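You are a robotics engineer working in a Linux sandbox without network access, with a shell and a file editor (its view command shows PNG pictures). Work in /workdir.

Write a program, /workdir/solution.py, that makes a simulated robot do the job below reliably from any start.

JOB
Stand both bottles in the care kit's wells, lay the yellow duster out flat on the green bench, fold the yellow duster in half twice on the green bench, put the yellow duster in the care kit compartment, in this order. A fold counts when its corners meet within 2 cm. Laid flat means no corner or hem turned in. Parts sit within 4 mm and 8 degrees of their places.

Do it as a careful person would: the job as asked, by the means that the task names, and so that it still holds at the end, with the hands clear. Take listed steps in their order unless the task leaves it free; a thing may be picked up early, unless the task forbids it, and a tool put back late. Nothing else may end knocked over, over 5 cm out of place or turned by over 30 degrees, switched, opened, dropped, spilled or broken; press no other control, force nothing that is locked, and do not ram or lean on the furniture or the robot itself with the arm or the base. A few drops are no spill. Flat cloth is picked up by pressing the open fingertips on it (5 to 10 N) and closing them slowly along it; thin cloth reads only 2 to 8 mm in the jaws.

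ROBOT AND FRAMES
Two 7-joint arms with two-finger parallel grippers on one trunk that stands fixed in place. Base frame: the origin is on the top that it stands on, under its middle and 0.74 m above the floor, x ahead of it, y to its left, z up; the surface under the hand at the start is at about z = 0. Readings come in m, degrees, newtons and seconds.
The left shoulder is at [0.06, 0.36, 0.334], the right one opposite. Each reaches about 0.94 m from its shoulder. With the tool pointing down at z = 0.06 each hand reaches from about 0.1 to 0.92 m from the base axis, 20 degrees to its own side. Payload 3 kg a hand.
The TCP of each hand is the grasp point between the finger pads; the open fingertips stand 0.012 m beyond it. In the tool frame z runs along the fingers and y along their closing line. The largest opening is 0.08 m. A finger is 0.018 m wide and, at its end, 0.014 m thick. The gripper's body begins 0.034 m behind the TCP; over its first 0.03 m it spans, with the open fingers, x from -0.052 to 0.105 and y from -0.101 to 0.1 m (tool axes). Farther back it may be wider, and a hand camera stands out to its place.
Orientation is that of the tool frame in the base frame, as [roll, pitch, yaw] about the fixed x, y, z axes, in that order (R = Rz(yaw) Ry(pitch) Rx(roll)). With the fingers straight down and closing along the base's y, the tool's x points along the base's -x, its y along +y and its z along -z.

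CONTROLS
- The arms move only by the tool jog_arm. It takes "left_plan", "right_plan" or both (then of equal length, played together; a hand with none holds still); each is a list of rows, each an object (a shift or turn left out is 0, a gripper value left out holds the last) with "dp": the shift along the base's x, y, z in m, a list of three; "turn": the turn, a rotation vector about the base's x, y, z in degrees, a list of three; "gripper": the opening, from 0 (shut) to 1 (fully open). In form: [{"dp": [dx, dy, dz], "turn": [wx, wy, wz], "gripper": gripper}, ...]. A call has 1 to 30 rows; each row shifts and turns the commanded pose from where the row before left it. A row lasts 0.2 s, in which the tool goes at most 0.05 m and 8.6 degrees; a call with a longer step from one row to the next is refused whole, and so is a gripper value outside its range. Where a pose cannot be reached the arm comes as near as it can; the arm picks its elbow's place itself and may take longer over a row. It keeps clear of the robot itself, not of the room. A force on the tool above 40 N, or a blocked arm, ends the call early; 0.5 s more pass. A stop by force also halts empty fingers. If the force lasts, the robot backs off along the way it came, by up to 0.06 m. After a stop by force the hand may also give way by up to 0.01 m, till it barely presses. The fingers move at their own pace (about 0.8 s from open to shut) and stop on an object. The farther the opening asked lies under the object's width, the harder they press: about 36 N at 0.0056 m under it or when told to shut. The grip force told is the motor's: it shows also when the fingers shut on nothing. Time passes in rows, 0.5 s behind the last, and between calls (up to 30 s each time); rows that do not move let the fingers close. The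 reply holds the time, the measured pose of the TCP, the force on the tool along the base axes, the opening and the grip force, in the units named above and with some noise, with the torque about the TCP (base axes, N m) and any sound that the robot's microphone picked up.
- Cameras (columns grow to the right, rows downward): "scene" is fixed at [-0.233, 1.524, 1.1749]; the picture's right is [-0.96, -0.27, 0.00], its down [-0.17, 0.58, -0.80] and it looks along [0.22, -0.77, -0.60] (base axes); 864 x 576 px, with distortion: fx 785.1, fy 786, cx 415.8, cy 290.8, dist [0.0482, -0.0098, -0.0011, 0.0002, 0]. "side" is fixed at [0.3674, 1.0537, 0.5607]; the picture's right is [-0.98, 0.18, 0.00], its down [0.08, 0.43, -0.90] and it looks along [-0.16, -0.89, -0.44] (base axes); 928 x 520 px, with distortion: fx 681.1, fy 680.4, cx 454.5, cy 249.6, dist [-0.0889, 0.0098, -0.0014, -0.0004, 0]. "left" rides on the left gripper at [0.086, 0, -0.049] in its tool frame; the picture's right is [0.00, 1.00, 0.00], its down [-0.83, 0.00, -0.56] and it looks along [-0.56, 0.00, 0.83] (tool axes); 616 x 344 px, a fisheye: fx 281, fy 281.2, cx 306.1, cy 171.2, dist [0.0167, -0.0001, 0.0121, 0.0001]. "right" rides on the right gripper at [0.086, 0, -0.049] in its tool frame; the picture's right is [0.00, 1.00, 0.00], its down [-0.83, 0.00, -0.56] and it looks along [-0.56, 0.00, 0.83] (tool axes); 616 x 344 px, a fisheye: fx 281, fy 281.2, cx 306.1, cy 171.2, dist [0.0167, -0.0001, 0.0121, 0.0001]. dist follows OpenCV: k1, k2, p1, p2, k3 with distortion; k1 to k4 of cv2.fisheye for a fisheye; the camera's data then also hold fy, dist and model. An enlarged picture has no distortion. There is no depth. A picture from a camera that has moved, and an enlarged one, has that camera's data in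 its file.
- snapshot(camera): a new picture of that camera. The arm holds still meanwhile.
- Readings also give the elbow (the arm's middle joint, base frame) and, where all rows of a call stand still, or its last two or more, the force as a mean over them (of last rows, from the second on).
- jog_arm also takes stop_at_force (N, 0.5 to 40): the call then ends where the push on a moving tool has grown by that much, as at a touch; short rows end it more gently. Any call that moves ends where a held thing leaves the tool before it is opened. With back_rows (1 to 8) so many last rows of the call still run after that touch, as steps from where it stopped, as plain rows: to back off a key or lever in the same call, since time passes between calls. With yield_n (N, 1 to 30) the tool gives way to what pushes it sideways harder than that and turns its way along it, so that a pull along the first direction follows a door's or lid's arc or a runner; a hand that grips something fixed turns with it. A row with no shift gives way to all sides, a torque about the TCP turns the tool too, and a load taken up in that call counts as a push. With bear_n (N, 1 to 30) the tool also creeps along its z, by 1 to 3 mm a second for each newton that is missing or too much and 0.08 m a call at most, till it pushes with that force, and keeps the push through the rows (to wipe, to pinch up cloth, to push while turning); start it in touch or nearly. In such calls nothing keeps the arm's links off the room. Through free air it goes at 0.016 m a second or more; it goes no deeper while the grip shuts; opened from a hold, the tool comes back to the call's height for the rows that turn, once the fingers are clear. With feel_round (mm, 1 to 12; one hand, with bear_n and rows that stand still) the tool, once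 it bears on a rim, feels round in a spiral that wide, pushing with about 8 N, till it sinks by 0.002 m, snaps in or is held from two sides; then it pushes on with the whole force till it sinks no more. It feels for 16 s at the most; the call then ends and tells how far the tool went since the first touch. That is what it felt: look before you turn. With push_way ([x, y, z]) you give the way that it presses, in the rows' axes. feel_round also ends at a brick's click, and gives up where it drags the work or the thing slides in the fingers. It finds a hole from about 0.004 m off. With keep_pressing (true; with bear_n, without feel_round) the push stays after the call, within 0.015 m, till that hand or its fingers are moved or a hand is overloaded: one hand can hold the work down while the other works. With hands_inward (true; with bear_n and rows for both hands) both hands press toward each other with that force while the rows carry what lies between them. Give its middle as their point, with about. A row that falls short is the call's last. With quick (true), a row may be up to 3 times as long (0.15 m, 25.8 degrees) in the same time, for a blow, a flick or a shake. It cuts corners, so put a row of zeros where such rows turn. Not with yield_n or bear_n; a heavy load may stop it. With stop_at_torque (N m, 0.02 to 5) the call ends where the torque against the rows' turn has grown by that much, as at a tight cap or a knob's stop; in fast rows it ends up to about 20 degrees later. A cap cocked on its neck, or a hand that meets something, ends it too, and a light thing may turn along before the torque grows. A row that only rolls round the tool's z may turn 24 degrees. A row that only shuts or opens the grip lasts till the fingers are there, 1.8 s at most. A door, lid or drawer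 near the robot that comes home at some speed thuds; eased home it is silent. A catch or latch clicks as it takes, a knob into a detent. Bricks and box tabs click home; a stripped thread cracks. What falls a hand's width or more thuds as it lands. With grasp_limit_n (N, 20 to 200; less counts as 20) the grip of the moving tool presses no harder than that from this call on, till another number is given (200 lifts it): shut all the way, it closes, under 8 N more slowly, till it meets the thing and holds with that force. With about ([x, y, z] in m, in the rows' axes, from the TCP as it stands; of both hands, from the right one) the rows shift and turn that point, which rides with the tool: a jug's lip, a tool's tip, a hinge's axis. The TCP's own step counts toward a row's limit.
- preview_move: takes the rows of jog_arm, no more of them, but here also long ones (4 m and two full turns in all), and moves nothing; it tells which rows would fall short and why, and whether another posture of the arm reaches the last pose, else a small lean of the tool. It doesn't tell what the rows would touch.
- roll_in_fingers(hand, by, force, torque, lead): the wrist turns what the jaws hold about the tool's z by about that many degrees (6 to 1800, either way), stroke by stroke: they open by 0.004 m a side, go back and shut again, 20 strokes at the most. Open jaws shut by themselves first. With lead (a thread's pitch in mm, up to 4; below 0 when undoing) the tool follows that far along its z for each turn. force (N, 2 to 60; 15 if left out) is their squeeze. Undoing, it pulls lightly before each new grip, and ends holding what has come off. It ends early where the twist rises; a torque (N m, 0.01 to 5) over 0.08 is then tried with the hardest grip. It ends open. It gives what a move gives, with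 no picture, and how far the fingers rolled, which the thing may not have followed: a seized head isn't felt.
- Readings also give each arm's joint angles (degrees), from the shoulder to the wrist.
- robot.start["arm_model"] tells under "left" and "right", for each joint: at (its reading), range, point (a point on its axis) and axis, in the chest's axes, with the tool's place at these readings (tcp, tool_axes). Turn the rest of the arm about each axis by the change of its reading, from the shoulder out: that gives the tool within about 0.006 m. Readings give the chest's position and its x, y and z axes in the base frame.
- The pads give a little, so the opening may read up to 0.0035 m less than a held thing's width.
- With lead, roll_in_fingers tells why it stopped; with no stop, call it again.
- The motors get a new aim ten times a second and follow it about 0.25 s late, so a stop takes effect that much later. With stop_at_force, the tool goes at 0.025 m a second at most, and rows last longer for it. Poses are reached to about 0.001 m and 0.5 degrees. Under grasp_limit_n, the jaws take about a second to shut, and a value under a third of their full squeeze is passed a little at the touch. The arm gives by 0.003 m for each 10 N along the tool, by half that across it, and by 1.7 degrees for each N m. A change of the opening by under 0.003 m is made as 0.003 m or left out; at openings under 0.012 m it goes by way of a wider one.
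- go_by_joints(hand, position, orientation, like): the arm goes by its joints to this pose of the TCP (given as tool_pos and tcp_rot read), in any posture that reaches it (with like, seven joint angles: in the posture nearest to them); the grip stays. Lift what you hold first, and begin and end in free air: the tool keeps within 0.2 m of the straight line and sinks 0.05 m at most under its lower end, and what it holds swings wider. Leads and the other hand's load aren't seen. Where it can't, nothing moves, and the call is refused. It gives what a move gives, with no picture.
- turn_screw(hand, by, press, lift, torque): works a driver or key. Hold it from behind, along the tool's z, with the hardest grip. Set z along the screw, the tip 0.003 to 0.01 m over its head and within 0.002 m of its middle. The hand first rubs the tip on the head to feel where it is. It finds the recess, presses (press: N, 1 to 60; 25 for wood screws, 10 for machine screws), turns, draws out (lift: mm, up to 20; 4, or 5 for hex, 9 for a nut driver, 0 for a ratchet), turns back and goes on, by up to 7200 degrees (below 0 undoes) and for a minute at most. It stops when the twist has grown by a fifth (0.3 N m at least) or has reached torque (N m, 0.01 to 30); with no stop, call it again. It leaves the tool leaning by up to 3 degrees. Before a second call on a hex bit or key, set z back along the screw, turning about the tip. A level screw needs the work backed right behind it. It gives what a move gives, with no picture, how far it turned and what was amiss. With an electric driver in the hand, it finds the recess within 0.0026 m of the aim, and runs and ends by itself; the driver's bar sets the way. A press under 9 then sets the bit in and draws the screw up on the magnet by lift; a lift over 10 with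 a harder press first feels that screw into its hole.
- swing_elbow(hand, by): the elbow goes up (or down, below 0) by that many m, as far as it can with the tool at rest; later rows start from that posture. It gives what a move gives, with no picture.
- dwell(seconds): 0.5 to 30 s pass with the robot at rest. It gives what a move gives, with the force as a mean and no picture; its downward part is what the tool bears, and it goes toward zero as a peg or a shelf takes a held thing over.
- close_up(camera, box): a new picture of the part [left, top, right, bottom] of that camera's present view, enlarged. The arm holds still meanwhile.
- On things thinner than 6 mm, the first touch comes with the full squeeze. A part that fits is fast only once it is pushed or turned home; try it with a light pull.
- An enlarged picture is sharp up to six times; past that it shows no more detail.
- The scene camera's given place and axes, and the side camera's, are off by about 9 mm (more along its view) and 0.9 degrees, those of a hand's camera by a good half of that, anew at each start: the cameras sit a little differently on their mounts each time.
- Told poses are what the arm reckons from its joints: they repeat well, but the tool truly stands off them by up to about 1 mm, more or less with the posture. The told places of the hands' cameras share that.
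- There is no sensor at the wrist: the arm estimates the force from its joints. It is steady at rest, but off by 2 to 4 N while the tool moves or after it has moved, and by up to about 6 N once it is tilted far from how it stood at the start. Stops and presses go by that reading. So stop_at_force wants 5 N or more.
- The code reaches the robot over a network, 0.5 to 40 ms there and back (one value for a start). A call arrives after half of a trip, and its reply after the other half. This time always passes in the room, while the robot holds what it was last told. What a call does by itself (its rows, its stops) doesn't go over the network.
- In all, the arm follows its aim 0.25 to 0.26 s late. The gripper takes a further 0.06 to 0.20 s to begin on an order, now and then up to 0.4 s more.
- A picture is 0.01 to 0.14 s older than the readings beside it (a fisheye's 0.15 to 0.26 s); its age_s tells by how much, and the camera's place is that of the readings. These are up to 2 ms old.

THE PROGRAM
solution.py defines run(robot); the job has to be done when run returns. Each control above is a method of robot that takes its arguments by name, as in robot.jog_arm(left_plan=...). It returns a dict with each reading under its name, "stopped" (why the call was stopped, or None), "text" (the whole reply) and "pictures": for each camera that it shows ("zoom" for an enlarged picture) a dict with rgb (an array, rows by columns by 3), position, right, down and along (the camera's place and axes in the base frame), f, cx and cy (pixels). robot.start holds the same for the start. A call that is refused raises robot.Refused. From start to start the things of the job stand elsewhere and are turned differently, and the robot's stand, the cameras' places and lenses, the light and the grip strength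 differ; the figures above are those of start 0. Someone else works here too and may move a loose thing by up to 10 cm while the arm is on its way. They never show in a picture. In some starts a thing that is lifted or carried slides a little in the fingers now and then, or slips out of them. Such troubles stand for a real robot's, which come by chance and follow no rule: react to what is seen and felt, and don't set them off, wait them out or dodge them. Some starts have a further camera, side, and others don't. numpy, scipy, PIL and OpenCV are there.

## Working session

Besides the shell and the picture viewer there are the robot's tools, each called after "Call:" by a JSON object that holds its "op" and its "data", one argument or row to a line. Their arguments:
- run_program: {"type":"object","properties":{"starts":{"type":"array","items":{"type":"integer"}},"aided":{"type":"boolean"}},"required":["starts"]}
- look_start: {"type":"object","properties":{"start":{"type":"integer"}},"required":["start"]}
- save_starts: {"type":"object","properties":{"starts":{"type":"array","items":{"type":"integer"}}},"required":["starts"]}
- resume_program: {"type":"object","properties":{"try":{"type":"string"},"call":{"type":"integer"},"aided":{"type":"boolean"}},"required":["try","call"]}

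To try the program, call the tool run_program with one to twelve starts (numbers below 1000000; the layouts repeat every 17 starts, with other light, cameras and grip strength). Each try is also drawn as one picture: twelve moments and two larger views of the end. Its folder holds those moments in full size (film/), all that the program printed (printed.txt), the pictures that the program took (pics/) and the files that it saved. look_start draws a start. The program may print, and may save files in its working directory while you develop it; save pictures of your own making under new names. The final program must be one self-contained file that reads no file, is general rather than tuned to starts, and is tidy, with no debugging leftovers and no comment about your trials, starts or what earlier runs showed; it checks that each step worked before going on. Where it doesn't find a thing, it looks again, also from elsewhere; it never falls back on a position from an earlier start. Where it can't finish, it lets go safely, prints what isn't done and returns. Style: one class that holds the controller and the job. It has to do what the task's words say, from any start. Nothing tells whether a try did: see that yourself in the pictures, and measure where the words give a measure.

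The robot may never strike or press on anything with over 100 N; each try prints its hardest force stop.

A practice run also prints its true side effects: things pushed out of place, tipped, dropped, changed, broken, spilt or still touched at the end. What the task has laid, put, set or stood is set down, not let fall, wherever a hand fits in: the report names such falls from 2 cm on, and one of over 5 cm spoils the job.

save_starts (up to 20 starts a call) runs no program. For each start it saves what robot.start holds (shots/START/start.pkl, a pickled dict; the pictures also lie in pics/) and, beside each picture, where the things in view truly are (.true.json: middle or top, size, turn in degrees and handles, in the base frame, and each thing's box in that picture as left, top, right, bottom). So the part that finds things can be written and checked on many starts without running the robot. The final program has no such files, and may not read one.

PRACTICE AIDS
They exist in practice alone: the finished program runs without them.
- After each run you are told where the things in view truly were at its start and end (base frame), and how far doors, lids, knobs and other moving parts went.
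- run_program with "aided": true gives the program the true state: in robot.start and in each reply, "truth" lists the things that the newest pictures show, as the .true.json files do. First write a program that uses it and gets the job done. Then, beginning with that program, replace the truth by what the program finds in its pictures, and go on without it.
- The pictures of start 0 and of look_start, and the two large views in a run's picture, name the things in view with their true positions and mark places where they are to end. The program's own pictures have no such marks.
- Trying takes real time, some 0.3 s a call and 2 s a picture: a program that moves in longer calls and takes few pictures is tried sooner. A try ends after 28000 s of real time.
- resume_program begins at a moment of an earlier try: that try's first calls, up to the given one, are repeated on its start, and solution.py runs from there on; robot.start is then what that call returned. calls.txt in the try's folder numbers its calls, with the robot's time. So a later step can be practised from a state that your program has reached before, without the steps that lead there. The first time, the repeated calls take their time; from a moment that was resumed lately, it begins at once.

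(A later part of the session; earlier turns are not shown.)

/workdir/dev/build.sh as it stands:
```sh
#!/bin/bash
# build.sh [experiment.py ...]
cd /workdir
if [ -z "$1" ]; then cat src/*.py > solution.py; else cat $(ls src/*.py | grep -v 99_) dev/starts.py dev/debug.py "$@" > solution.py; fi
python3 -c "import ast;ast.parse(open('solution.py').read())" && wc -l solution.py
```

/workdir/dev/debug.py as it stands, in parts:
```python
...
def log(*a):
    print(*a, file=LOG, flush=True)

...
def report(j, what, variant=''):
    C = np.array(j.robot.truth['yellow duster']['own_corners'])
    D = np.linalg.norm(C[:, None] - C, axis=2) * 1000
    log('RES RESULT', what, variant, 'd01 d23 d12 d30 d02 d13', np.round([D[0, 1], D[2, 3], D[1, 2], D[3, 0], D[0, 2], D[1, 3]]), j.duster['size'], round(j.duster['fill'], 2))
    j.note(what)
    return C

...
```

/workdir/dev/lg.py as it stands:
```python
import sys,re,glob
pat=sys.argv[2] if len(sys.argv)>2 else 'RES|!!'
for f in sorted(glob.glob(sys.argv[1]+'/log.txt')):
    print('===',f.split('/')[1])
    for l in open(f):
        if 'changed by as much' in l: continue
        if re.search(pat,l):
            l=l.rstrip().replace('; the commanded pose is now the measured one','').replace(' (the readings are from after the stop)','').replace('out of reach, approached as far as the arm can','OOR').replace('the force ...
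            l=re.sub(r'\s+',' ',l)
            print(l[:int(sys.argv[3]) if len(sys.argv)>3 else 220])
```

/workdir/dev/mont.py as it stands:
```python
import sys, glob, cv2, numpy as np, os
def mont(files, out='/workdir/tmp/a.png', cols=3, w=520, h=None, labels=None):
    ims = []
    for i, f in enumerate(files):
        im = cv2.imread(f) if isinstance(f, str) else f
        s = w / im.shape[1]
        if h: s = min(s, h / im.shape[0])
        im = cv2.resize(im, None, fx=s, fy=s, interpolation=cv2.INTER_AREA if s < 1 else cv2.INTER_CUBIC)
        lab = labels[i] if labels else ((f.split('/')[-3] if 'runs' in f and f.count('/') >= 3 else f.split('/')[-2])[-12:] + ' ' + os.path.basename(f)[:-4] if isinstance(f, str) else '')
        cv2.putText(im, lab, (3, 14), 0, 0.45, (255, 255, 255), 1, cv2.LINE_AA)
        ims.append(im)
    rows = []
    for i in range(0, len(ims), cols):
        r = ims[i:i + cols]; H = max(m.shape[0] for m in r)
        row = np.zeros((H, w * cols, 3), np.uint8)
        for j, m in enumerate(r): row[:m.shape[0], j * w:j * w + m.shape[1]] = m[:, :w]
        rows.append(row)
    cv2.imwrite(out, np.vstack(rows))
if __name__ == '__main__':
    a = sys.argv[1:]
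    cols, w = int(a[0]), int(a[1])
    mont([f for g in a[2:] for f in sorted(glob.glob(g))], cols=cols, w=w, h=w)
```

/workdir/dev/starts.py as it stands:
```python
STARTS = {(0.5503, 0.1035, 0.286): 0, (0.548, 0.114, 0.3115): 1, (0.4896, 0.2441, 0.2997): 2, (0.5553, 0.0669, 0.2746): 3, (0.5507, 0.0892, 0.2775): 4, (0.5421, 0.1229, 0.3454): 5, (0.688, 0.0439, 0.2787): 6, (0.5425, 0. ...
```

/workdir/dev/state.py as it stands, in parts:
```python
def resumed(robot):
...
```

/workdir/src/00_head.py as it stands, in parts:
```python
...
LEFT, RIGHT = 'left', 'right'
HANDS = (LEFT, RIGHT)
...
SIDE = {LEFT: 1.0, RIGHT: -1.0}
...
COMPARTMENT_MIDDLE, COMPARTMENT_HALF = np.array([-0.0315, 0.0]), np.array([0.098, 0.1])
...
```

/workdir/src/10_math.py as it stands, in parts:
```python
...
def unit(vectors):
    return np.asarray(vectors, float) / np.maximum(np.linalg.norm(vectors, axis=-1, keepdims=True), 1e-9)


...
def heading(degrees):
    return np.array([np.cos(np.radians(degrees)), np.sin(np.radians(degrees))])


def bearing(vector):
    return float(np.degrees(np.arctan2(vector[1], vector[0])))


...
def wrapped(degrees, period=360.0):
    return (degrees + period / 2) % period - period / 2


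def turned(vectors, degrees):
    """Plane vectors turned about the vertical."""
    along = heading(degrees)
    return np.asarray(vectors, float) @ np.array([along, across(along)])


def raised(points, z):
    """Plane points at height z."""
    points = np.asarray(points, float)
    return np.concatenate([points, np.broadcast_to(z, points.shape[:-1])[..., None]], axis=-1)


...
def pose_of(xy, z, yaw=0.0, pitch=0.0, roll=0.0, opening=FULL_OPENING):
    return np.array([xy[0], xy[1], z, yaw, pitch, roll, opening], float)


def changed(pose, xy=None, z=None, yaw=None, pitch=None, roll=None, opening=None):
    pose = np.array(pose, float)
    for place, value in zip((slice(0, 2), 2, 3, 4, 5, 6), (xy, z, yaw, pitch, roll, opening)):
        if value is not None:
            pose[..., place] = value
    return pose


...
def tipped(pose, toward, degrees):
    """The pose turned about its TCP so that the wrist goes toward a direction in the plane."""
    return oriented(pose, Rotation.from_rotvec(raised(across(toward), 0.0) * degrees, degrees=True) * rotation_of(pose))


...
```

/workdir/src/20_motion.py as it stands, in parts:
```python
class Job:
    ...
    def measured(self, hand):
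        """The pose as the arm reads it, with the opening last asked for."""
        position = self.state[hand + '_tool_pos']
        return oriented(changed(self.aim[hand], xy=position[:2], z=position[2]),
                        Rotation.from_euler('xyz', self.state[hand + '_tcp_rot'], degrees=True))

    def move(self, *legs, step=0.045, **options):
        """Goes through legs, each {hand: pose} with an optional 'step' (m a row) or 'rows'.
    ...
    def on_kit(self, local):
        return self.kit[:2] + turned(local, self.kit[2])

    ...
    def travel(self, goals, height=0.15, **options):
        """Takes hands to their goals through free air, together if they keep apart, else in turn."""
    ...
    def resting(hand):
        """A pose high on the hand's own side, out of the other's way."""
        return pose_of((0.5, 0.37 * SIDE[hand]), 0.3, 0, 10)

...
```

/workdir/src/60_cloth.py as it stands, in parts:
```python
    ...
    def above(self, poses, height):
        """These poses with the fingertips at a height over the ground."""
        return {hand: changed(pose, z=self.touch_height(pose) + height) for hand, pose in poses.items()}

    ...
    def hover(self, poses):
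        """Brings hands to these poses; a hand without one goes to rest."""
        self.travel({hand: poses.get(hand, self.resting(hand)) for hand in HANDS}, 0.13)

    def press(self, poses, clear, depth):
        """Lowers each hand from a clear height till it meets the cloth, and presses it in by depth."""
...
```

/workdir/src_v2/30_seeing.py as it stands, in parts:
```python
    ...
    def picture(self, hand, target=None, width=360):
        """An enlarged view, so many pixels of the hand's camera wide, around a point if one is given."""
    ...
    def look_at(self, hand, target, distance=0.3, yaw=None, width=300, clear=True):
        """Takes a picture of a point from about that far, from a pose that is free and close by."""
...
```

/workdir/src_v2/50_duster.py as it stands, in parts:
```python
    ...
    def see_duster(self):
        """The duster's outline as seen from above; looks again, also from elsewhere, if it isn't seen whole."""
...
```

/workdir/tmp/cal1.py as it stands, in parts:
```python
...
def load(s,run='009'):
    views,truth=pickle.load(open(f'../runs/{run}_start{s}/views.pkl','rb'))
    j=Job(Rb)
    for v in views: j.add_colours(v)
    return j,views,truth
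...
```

View /workdir/tmp/a.png

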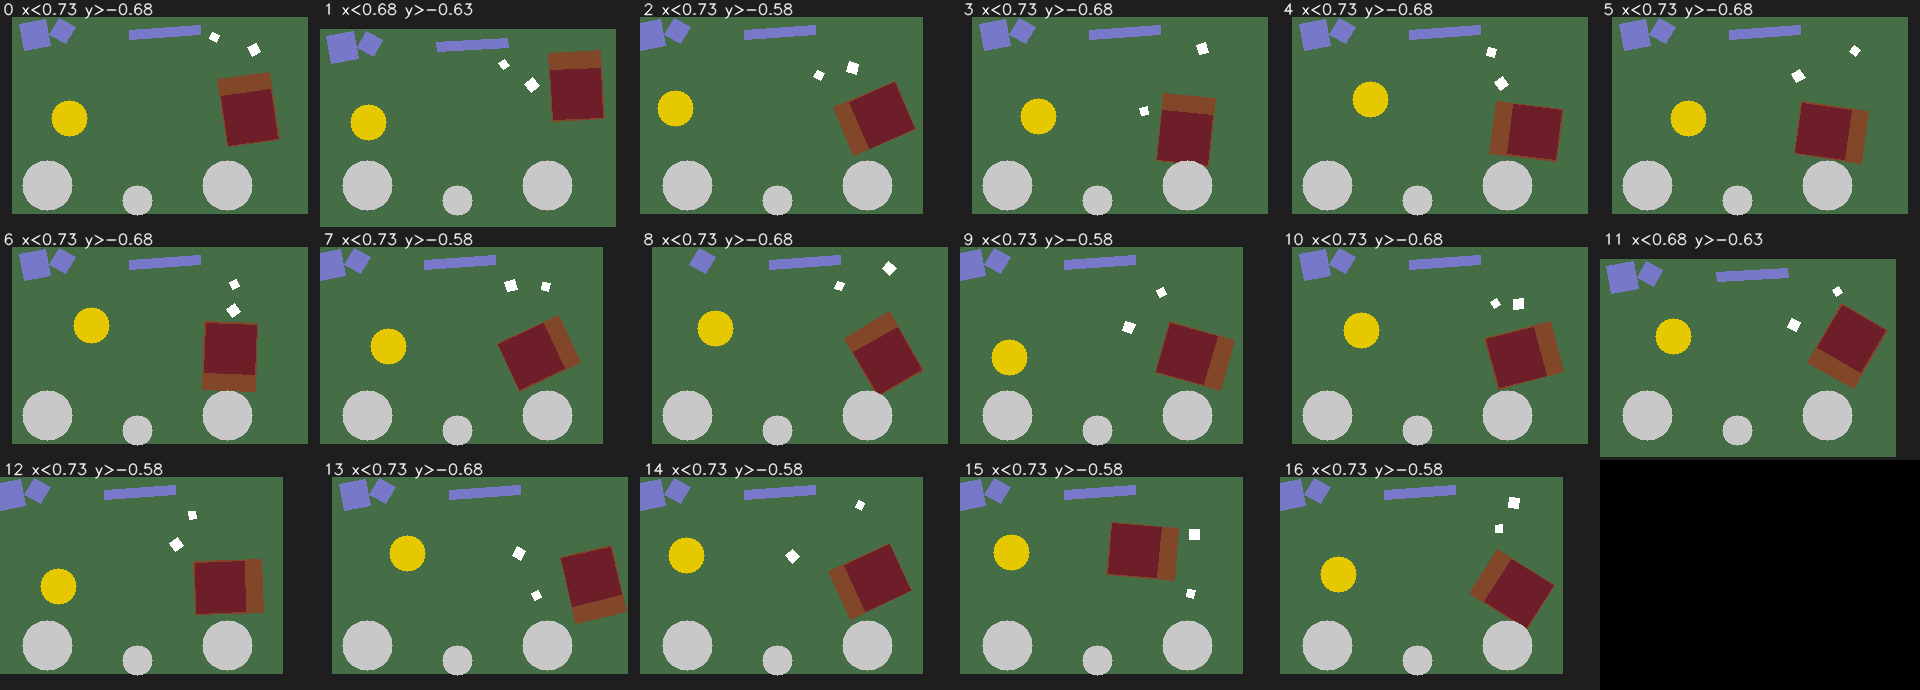

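```bash
cd /workdir; cp dev/e_study.py dev/e_study_f2.py; cat > dev/e_study.py <<'E'
def variant():
    import os, re
    return int(re.search(r'(\d+)_start', os.getcwd()).group(1)) if re.search(r'(\d+)_start', os.getcwd()) else 0

def side(j, tag, save=True, hand=RIGHT):
    j.peeks = getattr(j, 'peeks', 0) + 1
    j.move({h: j.aim[h] for h in HANDS}, {'rows': 1})
    p = j.measured(hand); q = p[:3].copy(); q[2] = q[2] / 2 if q[2] > 0.05 else 0.01
    v = j.picture(hand, q, 330)
    if save: cv2.imwrite(f'g{j.peeks:03d}_{tag}.jpg', v['rgb'][..., ::-1])
    C = np.array(j.robot.truth['yellow duster']['own_corners'])
    D = np.linalg.norm(C[:, None] - C, axis=2).max()
    log('RES side', tag, np.round((C - [p[0], p[1], 0]) * 1000).astype(int).tolist(), round(D * 1000), p[:3], [j.state[h + '_opening'] for h in HANDS], round(time.time() - j.robot.t0))

def watch(j, tag, target, yaw):
    j.peeks = getattr(j, 'peeks', 0) + 1
    v = j.look_at(LEFT, raised(target, 0.02), 0.36, yaw, 240, clear=False)
    cv2.imwrite(f'g{j.peeks:03d}_{tag}.jpg', v['rgb'][..., ::-1])
    C = np.array(j.robot.truth['yellow duster']['own_corners'])
    log('RES watch', tag, C.tolist(), round(np.linalg.norm(C[:, None] - C, axis=2).max() * 1000), j.state['right_opening'], round(time.time() - j.robot.t0))

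def run(robot):
    j = resumed(robot); j.peeking = False
    V = [dict(slide=False, w=0.05, o=0.008, up=0.052), dict(slide=True, w=0.05, o=0.008, up=0.066)][(variant() - 44) % 2]
    log('RES variant', V)
    d = j.see_duster()
    if not V['slide']:
        for rows in ([dict(dp=[0, 0, -0.1]), dict(dp=[0.0, 0.9, 0]), dict(dp=[0, -0.9, 0.1])], [dict(dp=[0, 0, -0.01])]):
            t = time.time(); r = robot.preview_move(right_plan=rows, left_plan=[{}] * len(rows))
            log('RES preview', round(time.time() - t, 1), {k: v for k, v in r.items() if k != 'pictures'})
    inset, w, o = 0.025, 0.074, 0.0075
    f = d['frame']; x = f[:, 0].mean(); y0, y1 = np.sort(f[:, 1])[:2].mean(), np.sort(f[:, 1])[2:].mean(); L = d['size'][1]
    poses = {LEFT: pose_of((x, y1 - 0.016), 0.014, -90, -18, 0, w), RIGHT: pose_of((x, y0 + inset), 0.014, 90, -18, 0, w)}
    j.hover(j.above(poses, 0.05))
    pressed = j.press(poses, 0.016, 0.003)
    j.move({h: changed(p, opening=o) for h, p in pressed.items()}, {'rows': 4})
    Lh = (L - w) / 2 + 0.016
    F = np.array([1.0, 0])
    def at(dx, z, tip=27):
        return {h: tipped(changed(p, xy=p[:2] + [dx, 0], z=z, opening=o), F, tip) for h, p in poses.items()}
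    j.move(at(0, 0.04, 5), at(-0.005, 0.09, 15), at(-0.03, Lh + 0.02, 27), {**at(-0.15, Lh + 0.02, 27), 'step': 0.02}, at(-0.15, Lh + 0.008, 27), step=0.012)
    j.move(at(-0.005, Lh - 0.024), at(0.025, Lh - 0.048), at(0.065, 0.048, 27), {**at(0.078, 0.038, 27), 'step': 0.01}, step=0.014)
    ends = {h: j.aim[h] for h in HANDS}
    j.move({h: changed(p, opening=0.024) for h, p in ends.items()}, {'rows': 2},
           {**{h: changed(p, xy=p[:2] + F * 0.045, z=p[2], opening=0.024) for h, p in ends.items()}, 'step': 0.01})
    j.move({h: tipped(changed(j.aim[h], z=0.12), F, -10) for h in HANDS})
    j.duster_place = np.array([x + 0.04, (y0 + y1) / 2])
    d = j.see_duster()
    report(j, 'F2')
    C = j.on_kit(COMPARTMENT_MIDDLE); angle = j.kit[2] + 90; f = heading(angle)
    def front(d, toward):
        edge = max((d['frame'] + np.roll(d['frame'], 1, axis=0)) / 2, key=lambda point: point @ toward)
        return edge, unit(edge - d['middle']), 2 * np.linalg.norm(edge - d['middle'])
    edge, ahead, length = front(d, F)
    j.travel({LEFT: j.resting(LEFT)})
    if V['slide']:
        p = pose_of(d['middle'], 0.014, bearing(ahead), opening=0.06); turn = wrapped(angle - bearing(ahead))
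        j.hover(j.above({RIGHT: p}, 0.05))
        p = j.press({RIGHT: p}, 0.025, 0.001)[RIGHT]
        q = changed(p, xy=C - f * (0.105 + 0.025 + length / 2), yaw=p[3] + turn)
        j.move({RIGHT: q}, step=0.02)
        log('RES slid', j.state['right_wrist_force'], j.state['stopped'])
        j.move({RIGHT: changed(q, z=0.1)})
        j.duster_place = q[:2]; d = j.see_duster(); report(j, 'slid'); log('RES off', d['middle'] - q[:2])
        edge, ahead, length = front(d, f)
    w, o = V['w'], V['o']
    p = pose_of(edge - ahead * (0.008 + w / 2), 0.014, bearing(ahead) + 90, opening=w); turn = wrapped(angle - bearing(ahead))
    j.hover(j.above({RIGHT: p}, 0.05))
    p = j.press({RIGHT: p}, 0.025, 0.003)[RIGHT]; j.pinch_width[RIGHT] = w
    j.move({RIGHT: changed(p, opening=o)}, {'rows': 4}, {RIGHT: changed(p, z=0.028, opening=o)})
    p = j.aim[RIGHT]
    if not V['slide']:
        c = p[:2] - 0.04 * ahead
        j.move(*({RIGHT: changed(p, xy=c + turned(p[:2] - c, turn * s) + [0, -0.08 * s], yaw=p[3] + turn * s)} for s in (0.25, 0.5, 0.75, 1)), step=0.015)
    q = changed(p, yaw=p[3] + turn)
    at = lambda s, z: {RIGHT: changed(q, xy=C + f * s, z=z)}
    j.move(at(-0.15, 0.028), at(-0.13, V['up']), step=0.02)
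    watch(j, 'entry', C - f * 0.15, -80)
    j.move(at(-0.06, V['up']), step=0.012)
    watch(j, 'rim', C - f * 0.12, -80)
    j.move(at(0.0, 0.045), at(0.03, 0.034), step=0.012)
    side(j, 'in')
    pressed = j.press({RIGHT: j.aim[RIGHT]}, 0.015, 0.002)[RIGHT]
    j.move(*({RIGHT: changed(pressed, xy=pressed[:2] + f * 0.044 * s / 2, opening=o + 0.038 * s)} for s in (1 / 3, 2 / 3, 1)), {'rows': 2})
    side(j, 'open')
    j.move({RIGHT: changed(j.aim[RIGHT], z=0.12)})
    v = j.look_at(RIGHT, raised(C, 0.01), 0.4, 0, 260)
    j.duster = dict(d, view=v, middle=C)
    report(j, 'PUT')
E
dev/build.sh dev/state.py dev/e_study.py
```

```text
1561 solution.py
```

Call:
{"op": "resume_program", "data": {
  "try": "022_start13",
  "call": 202,
  "aided": true
}}

```text
start 13: the program crashed; ended at 409 s after 25 calls; force stops 0; side effects: ck cloth is still touched; picture: runs/044_start13/film.png
truly, at the start (base frame, m): wooden care kit middle [0.302, -0.543, 0.015], turned -167.0 degrees; white polish bottle middle [0.425, -0.246, 0.057], turned 151.0 degrees; yellow oil bottle middle [0.258, -0.317, 0.049], turned -66.0 degrees; yellow duster middle [0.426, 0.201, 0.023], its own corners [[0.376, 0.192, 0.001], [0.466, 0.11, 0.001], [0.397, 0.157, 0.022], [0.382, 0.324, 0.001]], 18% lying open; green bench top [0.338, -0.09, 0.0], turned 90.0 degrees; care kit compartment top [0.333, -0.536, 0.005], turned -167.0 degrees; hand brush middle [0.67, -0.11, 0.039], turned -86.0 degrees; small enamel tin middle [0.675, 0.3, 0.036], turned -120.0 degrees; wood stain tin middle [0.66, 0.41, 0.059], turned -80.0 degrees
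truly, at the end (base frame, m): wooden care kit middle [0.304, -0.544, 0.015], turned -167.0 degrees; white polish bottle middle [0.217, -0.612, 0.062], turned 151.0 degrees; yellow oil bottle middle [0.196, -0.52, 0.054], turned -76.0 degrees; yellow duster middle [0.294, -0.365, 0.011], its own corners [[0.208, -0.308, 0.001], [0.205, -0.307, 0.002], [0.209, -0.328, 0.007], [0.204, -0.335, 0.001]], 23% lying open; green bench top [0.338, -0.09, 0.0], turned 90.0 degrees; care kit compartment top [0.335, -0.537, 0.005], turned -167.0 degrees; wood stain tin middle [0.66, 0.41, 0.059], turned -80.0 degrees; small enamel tin middle [0.675, 0.3, 0.036], turned -120.0 degrees
Traceback (most recent call last):
  File "solution.py", line 1550, in run
    watch(j, 'entry', C - f * 0.15, -80)
    ~~~~~^^^^^^^^^^^^^^^^^^^^^^^^^^^^^^^
  File "solution.py", line 1489, in watch
    v = j.look_at(LEFT, raised(target, 0.02), 0.36, yaw, 240, clear=False)
  File "solution.py", line 807, in look_at
    self.travel({hand: poses[np.argmin(cost)], **aside})
    ~~~~~~~~~~~^^^^^^^^^^^^^^^^^^^^^^^^^^^^^^^^^^^^^^^^^
  File "solution.py", line 415, in travel
    raise Trouble('the arms are in each other\'s way')
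<run_path>.Trouble: the arms are in each other's way
```

Call:
{"op": "resume_program", "data": {
  "try": "022_start13",
  "call": 202,
  "aided": true
}}

```text
start 13: the program crashed; ended at 407 s after 24 calls; force stops 0; side effects: none; picture: runs/045_start13/film.png
truly, at the start (base frame, m): wooden care kit middle [0.302, -0.543, 0.015], turned -167.0 degrees; white polish bottle middle [0.425, -0.246, 0.057], turned 151.0 degrees; yellow oil bottle middle [0.258, -0.317, 0.049], turned -66.0 degrees; yellow duster middle [0.426, 0.201, 0.023], its own corners [[0.376, 0.192, 0.001], [0.466, 0.11, 0.001], [0.397, 0.157, 0.022], [0.382, 0.324, 0.001]], 18% lying open; green bench top [0.338, -0.09, 0.0], turned 90.0 degrees; care kit compartment top [0.333, -0.536, 0.005], turned -167.0 degrees; hand brush middle [0.67, -0.11, 0.039], turned -86.0 degrees; small enamel tin middle [0.675, 0.3, 0.036], turned -120.0 degrees; wood stain tin middle [0.66, 0.41, 0.059], turned -80.0 degrees
truly, at the end (base frame, m): wooden care kit middle [0.304, -0.544, 0.015], turned -167.0 degrees; white polish bottle middle [0.217, -0.612, 0.062], turned 151.0 degrees; yellow oil bottle middle [0.196, -0.52, 0.054], turned -76.0 degrees; yellow duster middle [0.285, -0.328, 0.006], its own corners [[0.182, -0.275, 0.001], [0.209, -0.266, 0.003], [0.207, -0.268, 0.007], [0.189, -0.295, 0.001]], 27% lying open; green bench top [0.338, -0.09, 0.0], turned 90.0 degrees; care kit compartment top [0.335, -0.537, 0.005], turned -167.0 degrees; wood stain tin middle [0.66, 0.41, 0.059], turned -80.0 degrees; small enamel tin middle [0.675, 0.3, 0.036], turned -120.0 degrees; hand brush middle [0.67, -0.11, 0.039], turned -86.0 degrees
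Traceback (most recent call last):
  File "solution.py", line 1536, in run
    j.duster_place = q[:2]; d = j.see_duster(); report(j, 'slid'); log('RES off', d['middle'] - q[:2])
                                ~~~~~~~~~~~~^^
  File "solution.py", line 928, in see_duster
    view = self.look_at(hand, raised(target, 0.0), 0.46 + 0.03 * min(attempt, 2), 0, 310 + 16 * min(attempt, 2))
  File "solution.py", line 807, in look_at
    self.travel({hand: poses[np.argmin(cost)], **aside})
    ~~~~~~~~~~~^^^^^^^^^^^^^^^^^^^^^^^^^^^^^^^^^^^^^^^^^
  File "solution.py", line 421, in travel
    raise Trouble('a move fell short: ' + str(self.state['stopped'] or 'out of reach'))
<run_path>.Trouble: a move fell short: out of reach
```

```bash
cd /workdir; python3 dev/lg.py 'runs/04[45]_start*' 'RES|!!' 700; python3 dev/mont.py 6 330 'runs/044_start13/[gn]*.jpg' 'runs/045_start13/[gn]*.jpg'
```

```text
=== 044_start13
RES variant {'slide': False, 'w': 0.05, 'o': 0.008, 'up': 0.052}
RES preview 2.6 {'stopped': None, 'text': 'right hand would fall short: row 2, 3 (row 2: the arm would meet the other arm; short by 0.675 m and 0.0 degrees; another posture of the arm reaches the last pose)', 'right hand would fall short': 'row 2, 3 (row 2: the arm would meet the other arm; short by 0.675 m and 0.0 degrees; another posture of the arm reaches the last pose)', 'truth': [{'name': 'wooden care kit', 'centre': [0.304, -0.544, 0.015], 'size': [0.27, 0.21, 0.03], 'yaw': -167.0, 'tilt': 0, 'foot_top_z': [0.0, 0.03]}, {'name': 'white polish bottle', 'centre': [0.217, -0.612, 0.062], 'size': [0.04, 0.04, 0.113], 'yaw': 151.0, 'tilt': 0, 'foot_top_z': [0.005, 0.118]}, {'name': 'yellow 
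RES preview 0.1 {'stopped': None, 'text': 'every row is in reach', 'every row is in reach': '', 'truth': [{'name': 'wooden care kit', 'centre': [0.304, -0.544, 0.015], 'size': [0.27, 0.21, 0.03], 'yaw': -167.0, 'tilt': 0, 'foot_top_z': [0.0, 0.03]}, {'name': 'white polish bottle', 'centre': [0.217, -0.612, 0.062], 'size': [0.04, 0.04, 0.113], 'yaw': 151.0, 'tilt': 0, 'foot_top_z': [0.005, 0.118]}, {'name': 'yellow oil bottle', 'centre': [0.196, -0.52, 0.054], 'size': [0.03, 0.03, 0.098], 'yaw': -76.0, 'tilt': 0, 'foot_top_z': [0.005, 0.103]}, {'name': 'yellow duster', 'centre': [0.4, 0.032, 0.002], 'corners': [[0.241, 0.113, 0.011], [0.241, -0.042, 0.005], [0.556, -0.043, 0.001], [0.557, 0.1
RES RESULT F2 d01 d23 d12 d30 d02 d13 [ 3. 27. 8. 31. 9. 33.] [0.164 0.169] 0.93
RES note 1 F2 0 0.288 0.27 call 15 rt 119
=== 045_start13
RES variant {'slide': True, 'w': 0.05, 'o': 0.008, 'up': 0.066}
 !! row 5 (left hand): the held thing left the tool [] q=[-20.4, 26.8, 47.7, 152.3, -0.4, 7.5, -64.8] [37.9, 22.2, 7.9, 139.4, 55.7, 17.5, -97.0]
RES RESULT F2 d01 d23 d12 d30 d02 d13 [29. 32. 5. 21. 26. 35.] [0.166 0.178] 0.9
RES note 1 F2 0 0.295 0.27 call 16 rt 106
RES slid [1.2, 0.3, 3.7] None
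 !! None ['right hand OOR: row 3 (row 3: joint 5, 6 at its end (1 is at the shoulder); short by 0.004 m and 1.0 degrees)'] q=[-30.7, -11.9, 28.5, 133.3, 5.5, 67.5, -5.9] [-109.8, 12.5, 122.1, 155.3, 163.9, -32.7, -82.2]
```

```bash
cd /workdir; python3 dev/mont.py 5 380 'runs/044_start13/n*.jpg' 'runs/045_start13/n*.jpg' 'runs/044_start13/film/*1[12]*' 'runs/045_start13/film/*12*'; ls runs/044_start13/film; grep -E "truth|#" runs/044_start13/log.txt | cut -c1-200 | tail -22; grep -E "truth|#" runs/045_start13/log.txt | cut -c1-200 | tail -16; cat runs/044_start13/calls.txt | tail -5; python3 -c "
import pickle;s=pickle.load(open('shots/0/start.pkl','rb'));print(s['arm_model'])"
```

```text
00_354s.png
01_354s.png
02_376s.png
03_376s.png
04_376s.png
05_376s.png
06_397s.png
07_397s.png
08_397s.png
09_397s.png
10_409s.png
11_409s.png
  #3 jog_arm rt=12 t=360.5 | l17 [0.398, 0.0988, 0.0647] F=[-0.6, -0.4, 1.3] o=0.0738 g=0.0 | r17 [0.3995, -0.0233, 0.0644] F=[-0.6, -2.8, 0.8] o=0.0736 g=0.0
  #4 swing_elbow rt=14 t=362.3
  #5 jog_arm rt=15 t=363.0 | l1 [0.3985, 0.0985, 0.0304] F=[-0.4, -0.5, -0.4] o=0.0738 g=0.1 | r1 [0.3995, -0.0226, 0.0312] F=[0.0, -1.3, 0.4] o=0.0736 g=0.1
  #6 jog_arm rt=21 t=364.9 | l6 [0.3979, 0.0992, 0.0165] F=[-0.9, -0.1, 0.5] o=0.0738 g=0.1
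  #7 jog_arm rt=28 t=367.0 | r6 [0.399, -0.0224, 0.0172] F=[-0.1, -0.9, 2.6] o=0.0736 g=0.1
  #8 jog_arm rt=31 t=367.7 | l1 [0.3992, 0.0997, 0.0161] F=[-1.4, -0.4, 3.7] o=0.0741 g=0.3 | r1 [0.3991, -0.0226, 0.0167] F=[-1.4, -0.4, 12.7] o=0.0736 g=0.0
  #9 jog_arm rt=47 t=370.8 | l5 [0.3999, 0.0991, 0.0161] F=[-0.4, -1.0, 5.7] o=0.0076 g=0.6 | r5 [0.3997, -0.0226, 0.0168] F=[0.8, -0.2, 10.2] o=0.0076 g=0.2
  #10 jog_arm rt=74 t=375.8 | l22 [0.2496, 0.0991, 0.1486] F=[-1.2, 3.1, 0.6] o=0.0076 g=0.7 | r22 [0.2483, -0.0235, 0.1482] F=[-0.8, -2.3, 0.1] o=0.0076 g=0.0
  #11 jog_arm rt=100 t=380.5 | l21 [0.4772, 0.0995, 0.0382] F=[-0.1, 2.8, 1.1] o=0.0076 g=0.6 | r21 [0.4772, -0.0236, 0.038] F=[0.4, -3.3, 0.8] o=0.0076 g=0.1
  #12 jog_arm rt=111 t=382.8 | l8 [0.5222, 0.0997, 0.0379] F=[-0.7, 3.5, 0.8] o=0.0237 g=0.0 | r8 [0.522, -0.0235, 0.0374] F=[-0.2, -1.1, -0.3] o=0.0237 g=0.0
  #13 jog_arm rt=113 t=383.7 | l2 [0.5221, 0.0996, 0.1206] F=[-0.3, 2.2, 0.1] o=0.0237 g=0.1 | r2 [0.5213, -0.0236, 0.1203] F=[1.8, -1.2, -0.1] o=0.0237 g=0.1
  #14 jog_arm rt=117 t=387.5 | l16 [0.4791, 0.0337, 0.3784] F=[0.5, 1.9, 0.7] o=0.08 g=0.1 | r16 [0.4996, -0.3708, 0.2994] F=[0.3, 0.8, 1.2] o=0.0796 g=0.0
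  #15 close_up rt=119 t=None
   truth [[0.347, -0.036, 0.001], [0.345, -0.038, 0.003], [0.35, -0.044, 0.005], [0.376, -0.048, 0.001]] open 0.27 top 0.03 sides [0.003 0.008 0.027 0.031]
  #16 jog_arm rt=122 t=390.2 | l9 [0.4998, 0.3696, 0.3012] F=[-1.0, 1.3, 0.0] o=0.08 g=0.1
  #17 jog_arm rt=126 t=393.8 | l15 [0.4999, 0.3697, 0.3012] F=[-1.0, 1.3, 0.1] o=0.08 g=0.1 | r15 [0.4781, 0.034, 0.0612] F=[0.8, -1.9, 0.8] o=0.0497 g=0.1
  #18 jog_arm rt=128 t=394.5 | r1 [0.4784, 0.0341, 0.0368] F=[0.1, -3.1, 0.5] o=0.0497 g=0.0
  #19 jog_arm rt=137 t=396.9 | r8 [0.479, 0.0345, 0.0155] F=[0.1, -1.7, 2.5] o=0.0497 g=0.0
  #20 jog_arm rt=141 t=397.6 | r1 [0.4787, 0.0344, 0.0153] F=[1.1, -1.4, 7.2] o=0.0495 g=0.1
  #21 jog_arm rt=155 t=400.7 | r6 [0.4782, 0.0337, 0.0274] F=[0.0, -1.2, 2.8] o=0.0115 g=19.1
  #22 jog_arm rt=169 t=403.7 | r12 [0.4472, -0.0864, 0.0274] F=[-1.1, -1.3, 0.5] o=0.011 g=17.4
  #23 jog_arm rt=197 t=409.2 | r19 [0.3041, -0.4103, 0.0514] F=[1.7, -0.9, -0.4] o=0.011 g=17.6
  #10 jog_arm rt=50 t=372.7 | l22 [0.3972, 0.1001, 0.0524] F=[-0.7, 1.3, -1.1] o=0.0074 g=0.3 | r22 [0.3988, -0.0226, 0.0495] F=[-1.0, 0.5, 1.7] o=0.0074 g=0.1
  #11 jog_arm rt=71 t=377.0 | l19 [0.2491, 0.0995, 0.1488] F=[0.7, 1.8, 0.5] o=0.0074 g=0.6 | r19 [0.2493, -0.0231, 0.1483] F=[-0.3, -1.0, 0.1] o=0.0074 g=0.1
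  #12 jog_arm rt=91 t=381.7 | l21 [0.4774, 0.0993, 0.0378] F=[0.6, 2.3, 0.7] o=0.0074 g=0.0 | r21 [0.4774, -0.0231, 0.0376] F=[-2.9, 0.3, -0.1] o=0.0074 g=0.3
  #13 jog_arm rt=98 t=384.2 | l8 [0.5226, 0.0995, 0.0379] F=[0.3, 2.8, 0.1] o=0.0244 g=0.1 | r8 [0.5224, -0.0234, 0.0373] F=[-1.9, 0.0, 0.7] o=0.0244 g=0.1
  #14 jog_arm rt=100 t=385.9 | l2 [0.5228, 0.0992, 0.1197] F=[-0.1, 2.2, 0.7] o=0.0244 g=0.0 | r2 [0.523, -0.0238, 0.1197] F=[-1.2, -2.0, 0.6] o=0.0244 g=0.0
  #15 jog_arm rt=104 t=389.7 | l16 [0.4797, 0.0333, 0.3785] F=[-0.4, 1.8, 0.3] o=0.0798 g=0.1 | r16 [0.4997, -0.3702, 0.2997] F=[0.0, -2.5, 1.9] o=0.08 g=0.0
  #16 close_up rt=106 t=None
   truth [[0.356, -0.071, 0.001], [0.351, -0.043, 0.003], [0.353, -0.046, 0.007], [0.377, -0.067, 0.001]] open 0.27 top 0.025 sides [0.029 0.005 0.032 0.021]
  #17 jog_arm rt=108 t=392.4 | l9 [0.5006, 0.3695, 0.3006] F=[0.0, 0.0, 0.5] o=0.0798 g=0.1
  #18 jog_arm rt=111 t=395.6 | l13 [0.5007, 0.3693, 0.3006] F=[0.0, 0.0, 0.5] o=0.0798 g=0.2 | r13 [0.4224, 0.025, 0.0617] F=[2.3, -2.4, 0.1] o=0.06 g=0.0
  #19 jog_arm rt=112 t=396.3 | r1 [0.423, 0.0254, 0.0362] F=[0.1, -1.1, 0.7] o=0.06 g=0.0
  #20 jog_arm rt=120 t=398.4 | r8 [0.4228, 0.0251, 0.0171] F=[0.0, -2.5, 2.8] o=0.06 g=0.0
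  #21 jog_arm rt=123 t=399.2 | r1 [0.4221, 0.0248, 0.0168] F=[0.0, -2.4, 5.4] o=0.06 g=0.1
  #22 jog_arm rt=144 t=403.5 | r19 [0.2848, -0.3284, 0.0167] F=[1.2, 0.3, 3.7] o=0.0598 g=0.1
  #23 jog_arm rt=152 t=405.3 | r2 [0.2846, -0.3292, 0.0991] F=[3.2, -0.2, -0.9] o=0.06 g=0.1
  #24 jog_arm rt=154 t=407.1 | l15 [0.5007, 0.3694, 0.3005] F=[-0.1, 0.1, 0.7] o=0.0798 g=0.1 | r15 [0.2874, -0.3291, 0.1648] F=[2.2, -0.2, 0.5] o=0.08 g=0.0
223 396.9 s jog_arm
224 397.6 s jog_arm
225 400.7 s jog_arm
226 403.7 s jog_arm
227 409.2 s jog_arm
{'left': {'at': [21.49, 3.76, 6.22, 120.98, -0.49, 55.3, 28.04], 'range': [[-164.0, 164.0], [-99.0, 99.0], [-164.0, 164.0], [6.0, 174.0], [-164.0, 164.0], [-33.0, 179.0], [-209.0, 119.0]], 'point': [[0.06, 0.36, 0.0], [0.06, 0.36, 0.0], [0.0793, 0.3524, 0.3154], [0.1521, 0.3141, 0.31], [0.4727, 0.1446, 0.1592], [0.4727, 0.1446, 0.1592], [0.5505, 0.1034, 0.0521]], 'axis': [[0.0, 0.0, -1.0], [0.3664, 0.9305, 0.0], [-0.061, 0.024, -0.9979], [0.4647, 0.8854, -0.0071], [-0.726, 0.3856, 0.5694], [0.469, 0.8832, -0.0001], [0.0001, 0.0, 1.0]], 'slides': [False, False, False, False, False, False, False], 'tcp': [0.5504, 0.1034, -0.0479], 'tool_axes': [[-1.0, -0.0011, 0.0001], [-0.0011, 1.0, 0.0], [-0.0001, 0.0, -1.0]]}, 'right': {'at': [-0.47, -16.19, 0.28, 142.95, 0.09, 53.21, -0.3], 'range': [[-164.0, 164.0], [-99.0, 99.0], [-164.0, 164.0], [6.0, 174.0], [-164.0, 164.0], [-33.0, 179.0], [-209.0, 119.0]], 'point': [[0.06, -0.36, 0.0], [0.06, -0.36, 0.0], [-0.0281, -0.3593, 0.3035], [0.0511, -0.3595, 0.3265], [0.4081, -0.361, 0.1628], [0.4081, -0.361, 0.1628], [0.4962, -0.3614, 0.0558]], 'axis': [[0.0, 0.0, 1.0], [0.0083, 1.0, 0.0], [-0.2789, 0.0023, 0.9603], [0.0035, 1.0, -0.0014], [0.8011, -0.0037, -0.5985], [0.0044, 1.0, -0.0002], [0.0005, -0.0002, -1.0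]], 'slides': [False, False, False, False, False, False, False], 'tcp': [0.4962, -0.3614, -0.0442], 'tool_axes': [[-1.0, -0.0009, -0.0005], [-0.0009, 1.0, -0.0002], [0.0005, -0.0002, -1.0]]}}
```

View /workdir/runs/044_start13/film.png

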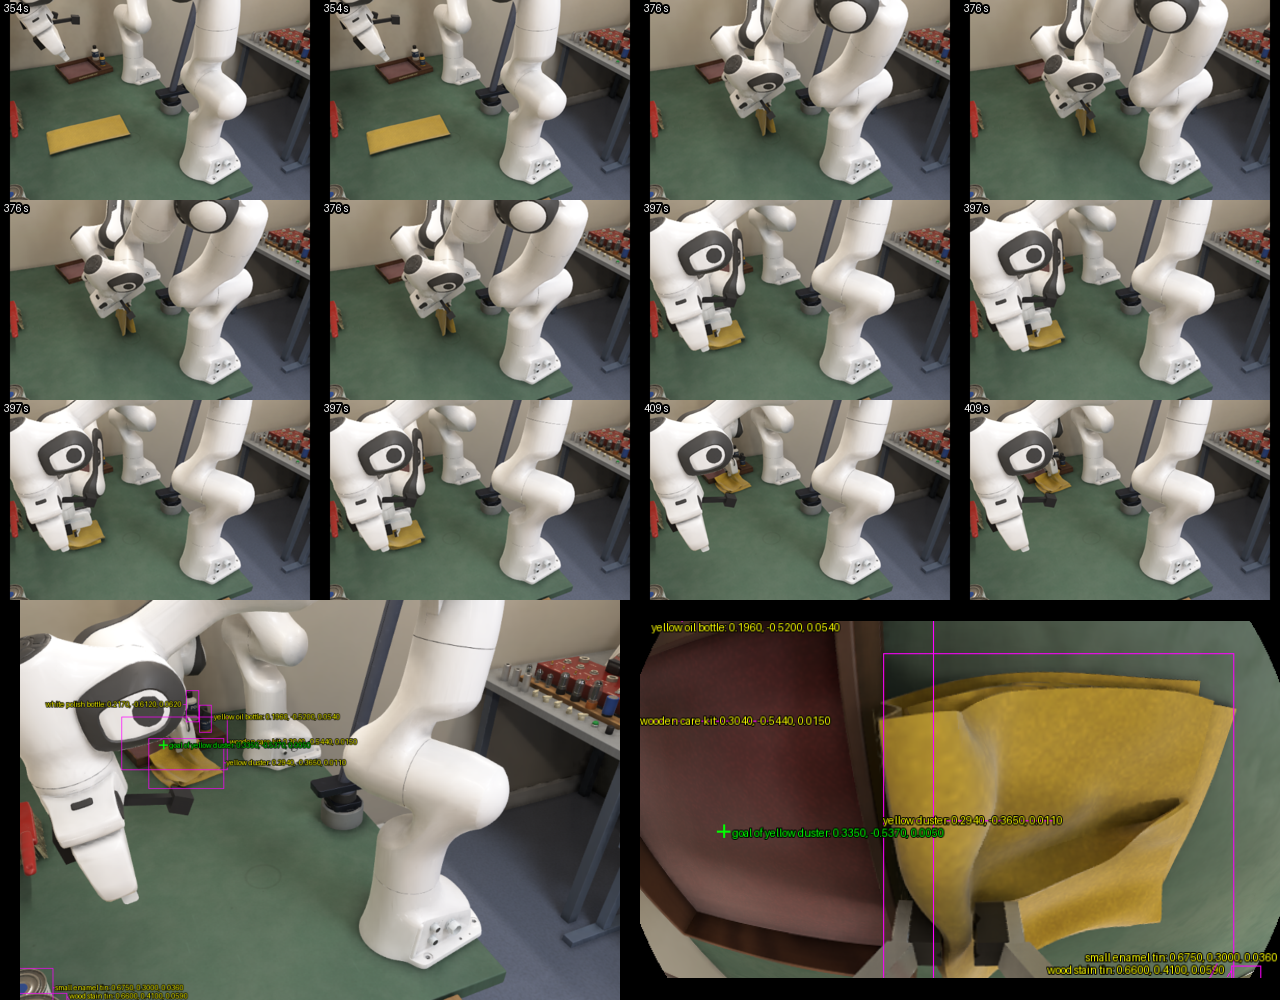

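```bash
cd /workdir; cp dev/e_study.py dev/e_study_put.py; cat > dev/e_study.py <<'E'
def variant():
    import os, re
    return int(re.search(r'(\d+)_start', os.getcwd()).group(1)) if re.search(r'(\d+)_start', os.getcwd()) else 0

def side(j, tag, save=True, hand=RIGHT, width=300, back=0.0):
    j.peeks = getattr(j, 'peeks', 0) + 1
    j.move({h: j.aim[h] for h in HANDS})
    p = j.measured(hand); q = p[:3].copy(); q[2] = 0.025; q[0] -= back; q[1] -= 0.015
    v = j.picture(hand, q, width)
    if save: cv2.imwrite(f'g{j.peeks:03d}_{tag}.jpg', v['rgb'][..., ::-1])
    C = np.array(j.robot.truth['yellow duster']['own_corners'])
    D = np.linalg.norm(C[:, None] - C, axis=2).max()
    log('RES side', tag, np.round((C - [p[0], p[1], 0]) * 1000).astype(int).tolist(), round(D * 1000), p[:3], [j.state[h + '_opening'] for h in HANDS], round(time.time() - j.robot.t0))

def run(robot):
    j = resumed(robot); j.peeking = False
    d = j.see_duster()
    inset, w, O = 0.025, 0.074, {LEFT: 0.005, RIGHT: 0.007}
    f = d['frame']; x = f[:, 0].mean(); y0, y1 = np.sort(f[:, 1])[:2].mean(), np.sort(f[:, 1])[2:].mean(); L = d['size'][1]
    poses = {LEFT: pose_of((x, y1 - 0.016), 0.014, -90, -18, 0, w), RIGHT: pose_of((x, y0 + inset), 0.014, 90, -18, 0, w)}
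    j.hover(j.above(poses, 0.05))
    pressed = j.press(poses, 0.016, 0.003)
    j.move({h: changed(p, opening=O[h]) for h, p in pressed.items()}, {'rows': 4})
    side(j, 'pinched', False)
    Lh = (L - w) / 2 + 0.016
    F = np.array([1.0, 0])
    def at(dx, z, tip=27, tilt=0.0, dy=0.0):
        shrink = 0.5 * (0.122 - np.sqrt(0.122 ** 2 - tilt ** 2))
        return {h: tipped(changed(p, xy=p[:2] + [dx, dy - SIDE[h] * shrink], z=z + (tilt if h == RIGHT else 0) - min(tilt, 0), opening=O[h]), F, tip) for h, p in poses.items()}
    j.move(at(0, 0.04, 5), at(-0.005, 0.09, 15), at(-0.03, Lh + 0.02, 27), {**at(-0.15, Lh + 0.02, 27), 'step': 0.02}, at(-0.15, Lh + 0.012, 27), step=0.012)
    side(j, 'hang', width=200)
    for dx, dz in ((-0.11, 0.002), (-0.07, -0.007), (-0.035, -0.014), (-0.005, -0.024), (0.025, -0.048)):
        j.move(at(dx, Lh + dz), step=0.02); side(j, f'z{round(dz*1000)}', width=200, back=0.02)
    j.move(at(0.065, 0.048), {**at(0.078, 0.038), 'step': 0.01}, step=0.024); side(j, 'laid', back=0.08)
    for name, tilt, step in (('tilt15', 0.015, 0.024), ('tilt30', 0.03, 0.024), ('tilt-15', -0.015, 0.024), ('tilt45', 0.045, 0.024), ('tilt30fast', 0.03, 0.045), ('plain', 0, 0.024)):
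        j.move(at(0.03, 0.1), at(-0.04, Lh + 0.025), at(-0.15, Lh + 0.025, tilt=tilt), at(-0.15, Lh + 0.012, tilt=tilt), {'rows': 2}, step=0.03)
        side(j, name + '_hang', False)
        low = Lh - 0.018 - abs(tilt)
        j.move(at(-0.015, low, tilt=tilt), at(0.02, low - 0.027, tilt=tilt * 0.7), at(0.065, 0.048), {**at(0.078, 0.038), 'step': 0.01}, step=step)
        side(j, name, back=0.08)
E
dev/build.sh dev/state.py dev/e_study.py
```

```text
1512 solution.py
```

Call:
{"op": "resume_program", "data": {
  "try": "022_start13",
  "call": 202,
  "aided": true
}}

```text
start 13: the program ran to its end; ended at 437 s after 68 calls; force stops 0; side effects: ck cloth is still touched; picture: runs/046_start13/film.png
truly, at the start (base frame, m): wooden care kit middle [0.302, -0.543, 0.015], turned -167.0 degrees; white polish bottle middle [0.425, -0.246, 0.057], turned 151.0 degrees; yellow oil bottle middle [0.258, -0.317, 0.049], turned -66.0 degrees; yellow duster middle [0.426, 0.201, 0.023], its own corners [[0.376, 0.192, 0.001], [0.466, 0.11, 0.001], [0.397, 0.157, 0.022], [0.382, 0.324, 0.001]], 18% lying open; green bench top [0.338, -0.09, 0.0], turned 90.0 degrees; care kit compartment top [0.333, -0.536, 0.005], turned -167.0 degrees; hand brush middle [0.67, -0.11, 0.039], turned -86.0 degrees; small enamel tin middle [0.675, 0.3, 0.036], turned -120.0 degrees; wood stain tin middle [0.66, 0.41, 0.059], turned -80.0 degrees
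truly, at the end (base frame, m): wooden care kit middle [0.304, -0.544, 0.015], turned -167.0 degrees; white polish bottle middle [0.217, -0.612, 0.062], turned 151.0 degrees; yellow oil bottle middle [0.196, -0.52, 0.054], turned -76.0 degrees; yellow duster middle [0.411, 0.081, 0.018], its own corners [[0.316, 0.087, 0.004], [0.333, 0.08, 0.003], [0.329, 0.076, 0.007], [0.39, 0.074, 0.001]], 16% lying open; green bench top [0.338, -0.09, 0.0], turned 90.0 degrees; care kit compartment top [0.335, -0.537, 0.005], turned -167.0 degrees; hand brush middle [0.67, -0.11, 0.039], turned -86.0 degrees; small enamel tin middle [0.675, 0.3, 0.036], turned -120.0 degrees; wood stain tin middle [0.66, 0.41, 0.059], turned -80.0 degrees
```

```bash
cd /workdir; python3 dev/lg.py 'runs/046_start*' 'RES|!!' 200; python3 dev/mont.py 5 390 'runs/046_start13/g*.jpg'
```

```text
=== 046_start13
RES side pinched [[132, -15, 1], [-124, -14, 1], [-126, -16, 5], [126, -18, 2]] 258 [ 0.4 -0.023 0.017] [0.0051, 0.0076] 53
RES side hang [[-13, -9, 1], [-14, -13, 14], [-24, -16, 16], [4, -12, 11]] 29 [ 0.249 -0.023 0.152] [0.0046, 0.0074] 85
RES side z2 [[-32, -10, 1], [-21, -14, 5], [-26, -17, 7], [5, -12, 1]] 37 [ 0.289 -0.023 0.142] [0.0046, 0.0074] 93
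RES side z-7 [[-46, -11, 1], [-34, -15, 2], [-35, -18, 3], [-24, -13, 1]] 22 [ 0.329 -0.023 0.133] [0.0046, 0.0074] 103
RES side z-14 [[-56, -12, 1], [-45, -15, 2], [-45, -18, 3], [-17, -18, 1]] 39 [ 0.364 -0.023 0.126] [0.0046, 0.0074] 112
RES side z-24 [[-67, -11, 1], [-56, -15, 2], [-56, -18, 4], [-35, -19, 1]] 33 [ 0.394 -0.023 0.116] [0.0046, 0.0074] 121
RES side z-48 [[-97, -10, 1], [-85, -14, 3], [-86, -18, 5], [-66, -19, 1]] 33 [ 0.424 -0.024 0.092] [0.0046, 0.0074] 130
RES side laid [[-140, -9, 1], [-128, -14, 4], [-129, -17, 6], [-112, -19, 1]] 30 [ 0.477 -0.023 0.037] [0.0046, 0.0074] 144
RES side tilt15_hang [[1, -25, 14], [-5, -28, 30], [-16, -32, 34], [2, -28, 27]] 27 [ 0.249 -0.023 0.167] [0.0046, 0.0074] 165
RES side tilt15 [[-140, -9, 1], [-125, -15, 4], [-127, -17, 8], [-118, -17, 1]] 23 [ 0.477 -0.024 0.037] [0.0046, 0.0074] 188
RES side tilt30_hang [[-7, -40, 30], [-16, -42, 48], [-23, -44, 51], [-6, -43, 46]] 27 [ 0.249 -0.021 0.182] [0.0046, 0.0074] 208
RES side tilt30 [[-133, -14, 1], [-124, -18, 4], [-128, -17, 8], [-114, -22, 1]] 21 [ 0.476 -0.023 0.037] [0.0046, 0.0074] 230
RES side tilt-15_hang [[-16, 10, 1], [-9, 5, 13], [-19, 2, 15], [-3, 5, 10]] 17 [ 0.249 -0.022 0.152] [0.0046, 0.0074] 253
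RES side tilt-15 [[-142, -6, 1], [-128, -10, 4], [-130, -14, 8], [-119, -12, 1]] 24 [ 0.477 -0.024 0.037] [0.0046, 0.0074] 274
RES side tilt45_hang [[-4, -55, 48], [-7, -53, 65], [-16, -57, 69], [-2, -55, 65]] 24 [ 0.249 -0.018 0.197] [0.0046, 0.0074] 295
RES side tilt45 [[-145, 30, 16], [-139, 27, 4], [-162, 21, 11], [-105, 9, 1]] 59 [ 0.477 -0.023 0.037] [0.0046, 0.0074] 315
RES side tilt30fast_hang [[29, 60, 4], [31, 75, 3], [8, 49, 3], [63, 118, 1]] 88 [ 0.249 -0.021 0.182] [0.0046, 0.0074] 334
RES side tilt30fast [[-138, 88, 16], [-134, 93, 9], [-146, 91, 13], [-66, 108, 1]] 83 [ 0.477 -0.023 0.037] [0.0046, 0.0074] 348
RES side plain_hang [[2, 72, 1], [7, 85, 3], [-7, 65, 5], [52, 121, 1]] 81 [ 0.249 -0.023 0.152] [0.0046, 0.0074] 366
RES side plain [[-161, 110, 4], [-144, 103, 3], [-148, 99, 7], [-87, 97, 1]] 75 [ 0.477 -0.023 0.037] [0.0046, 0.0074] 387
```

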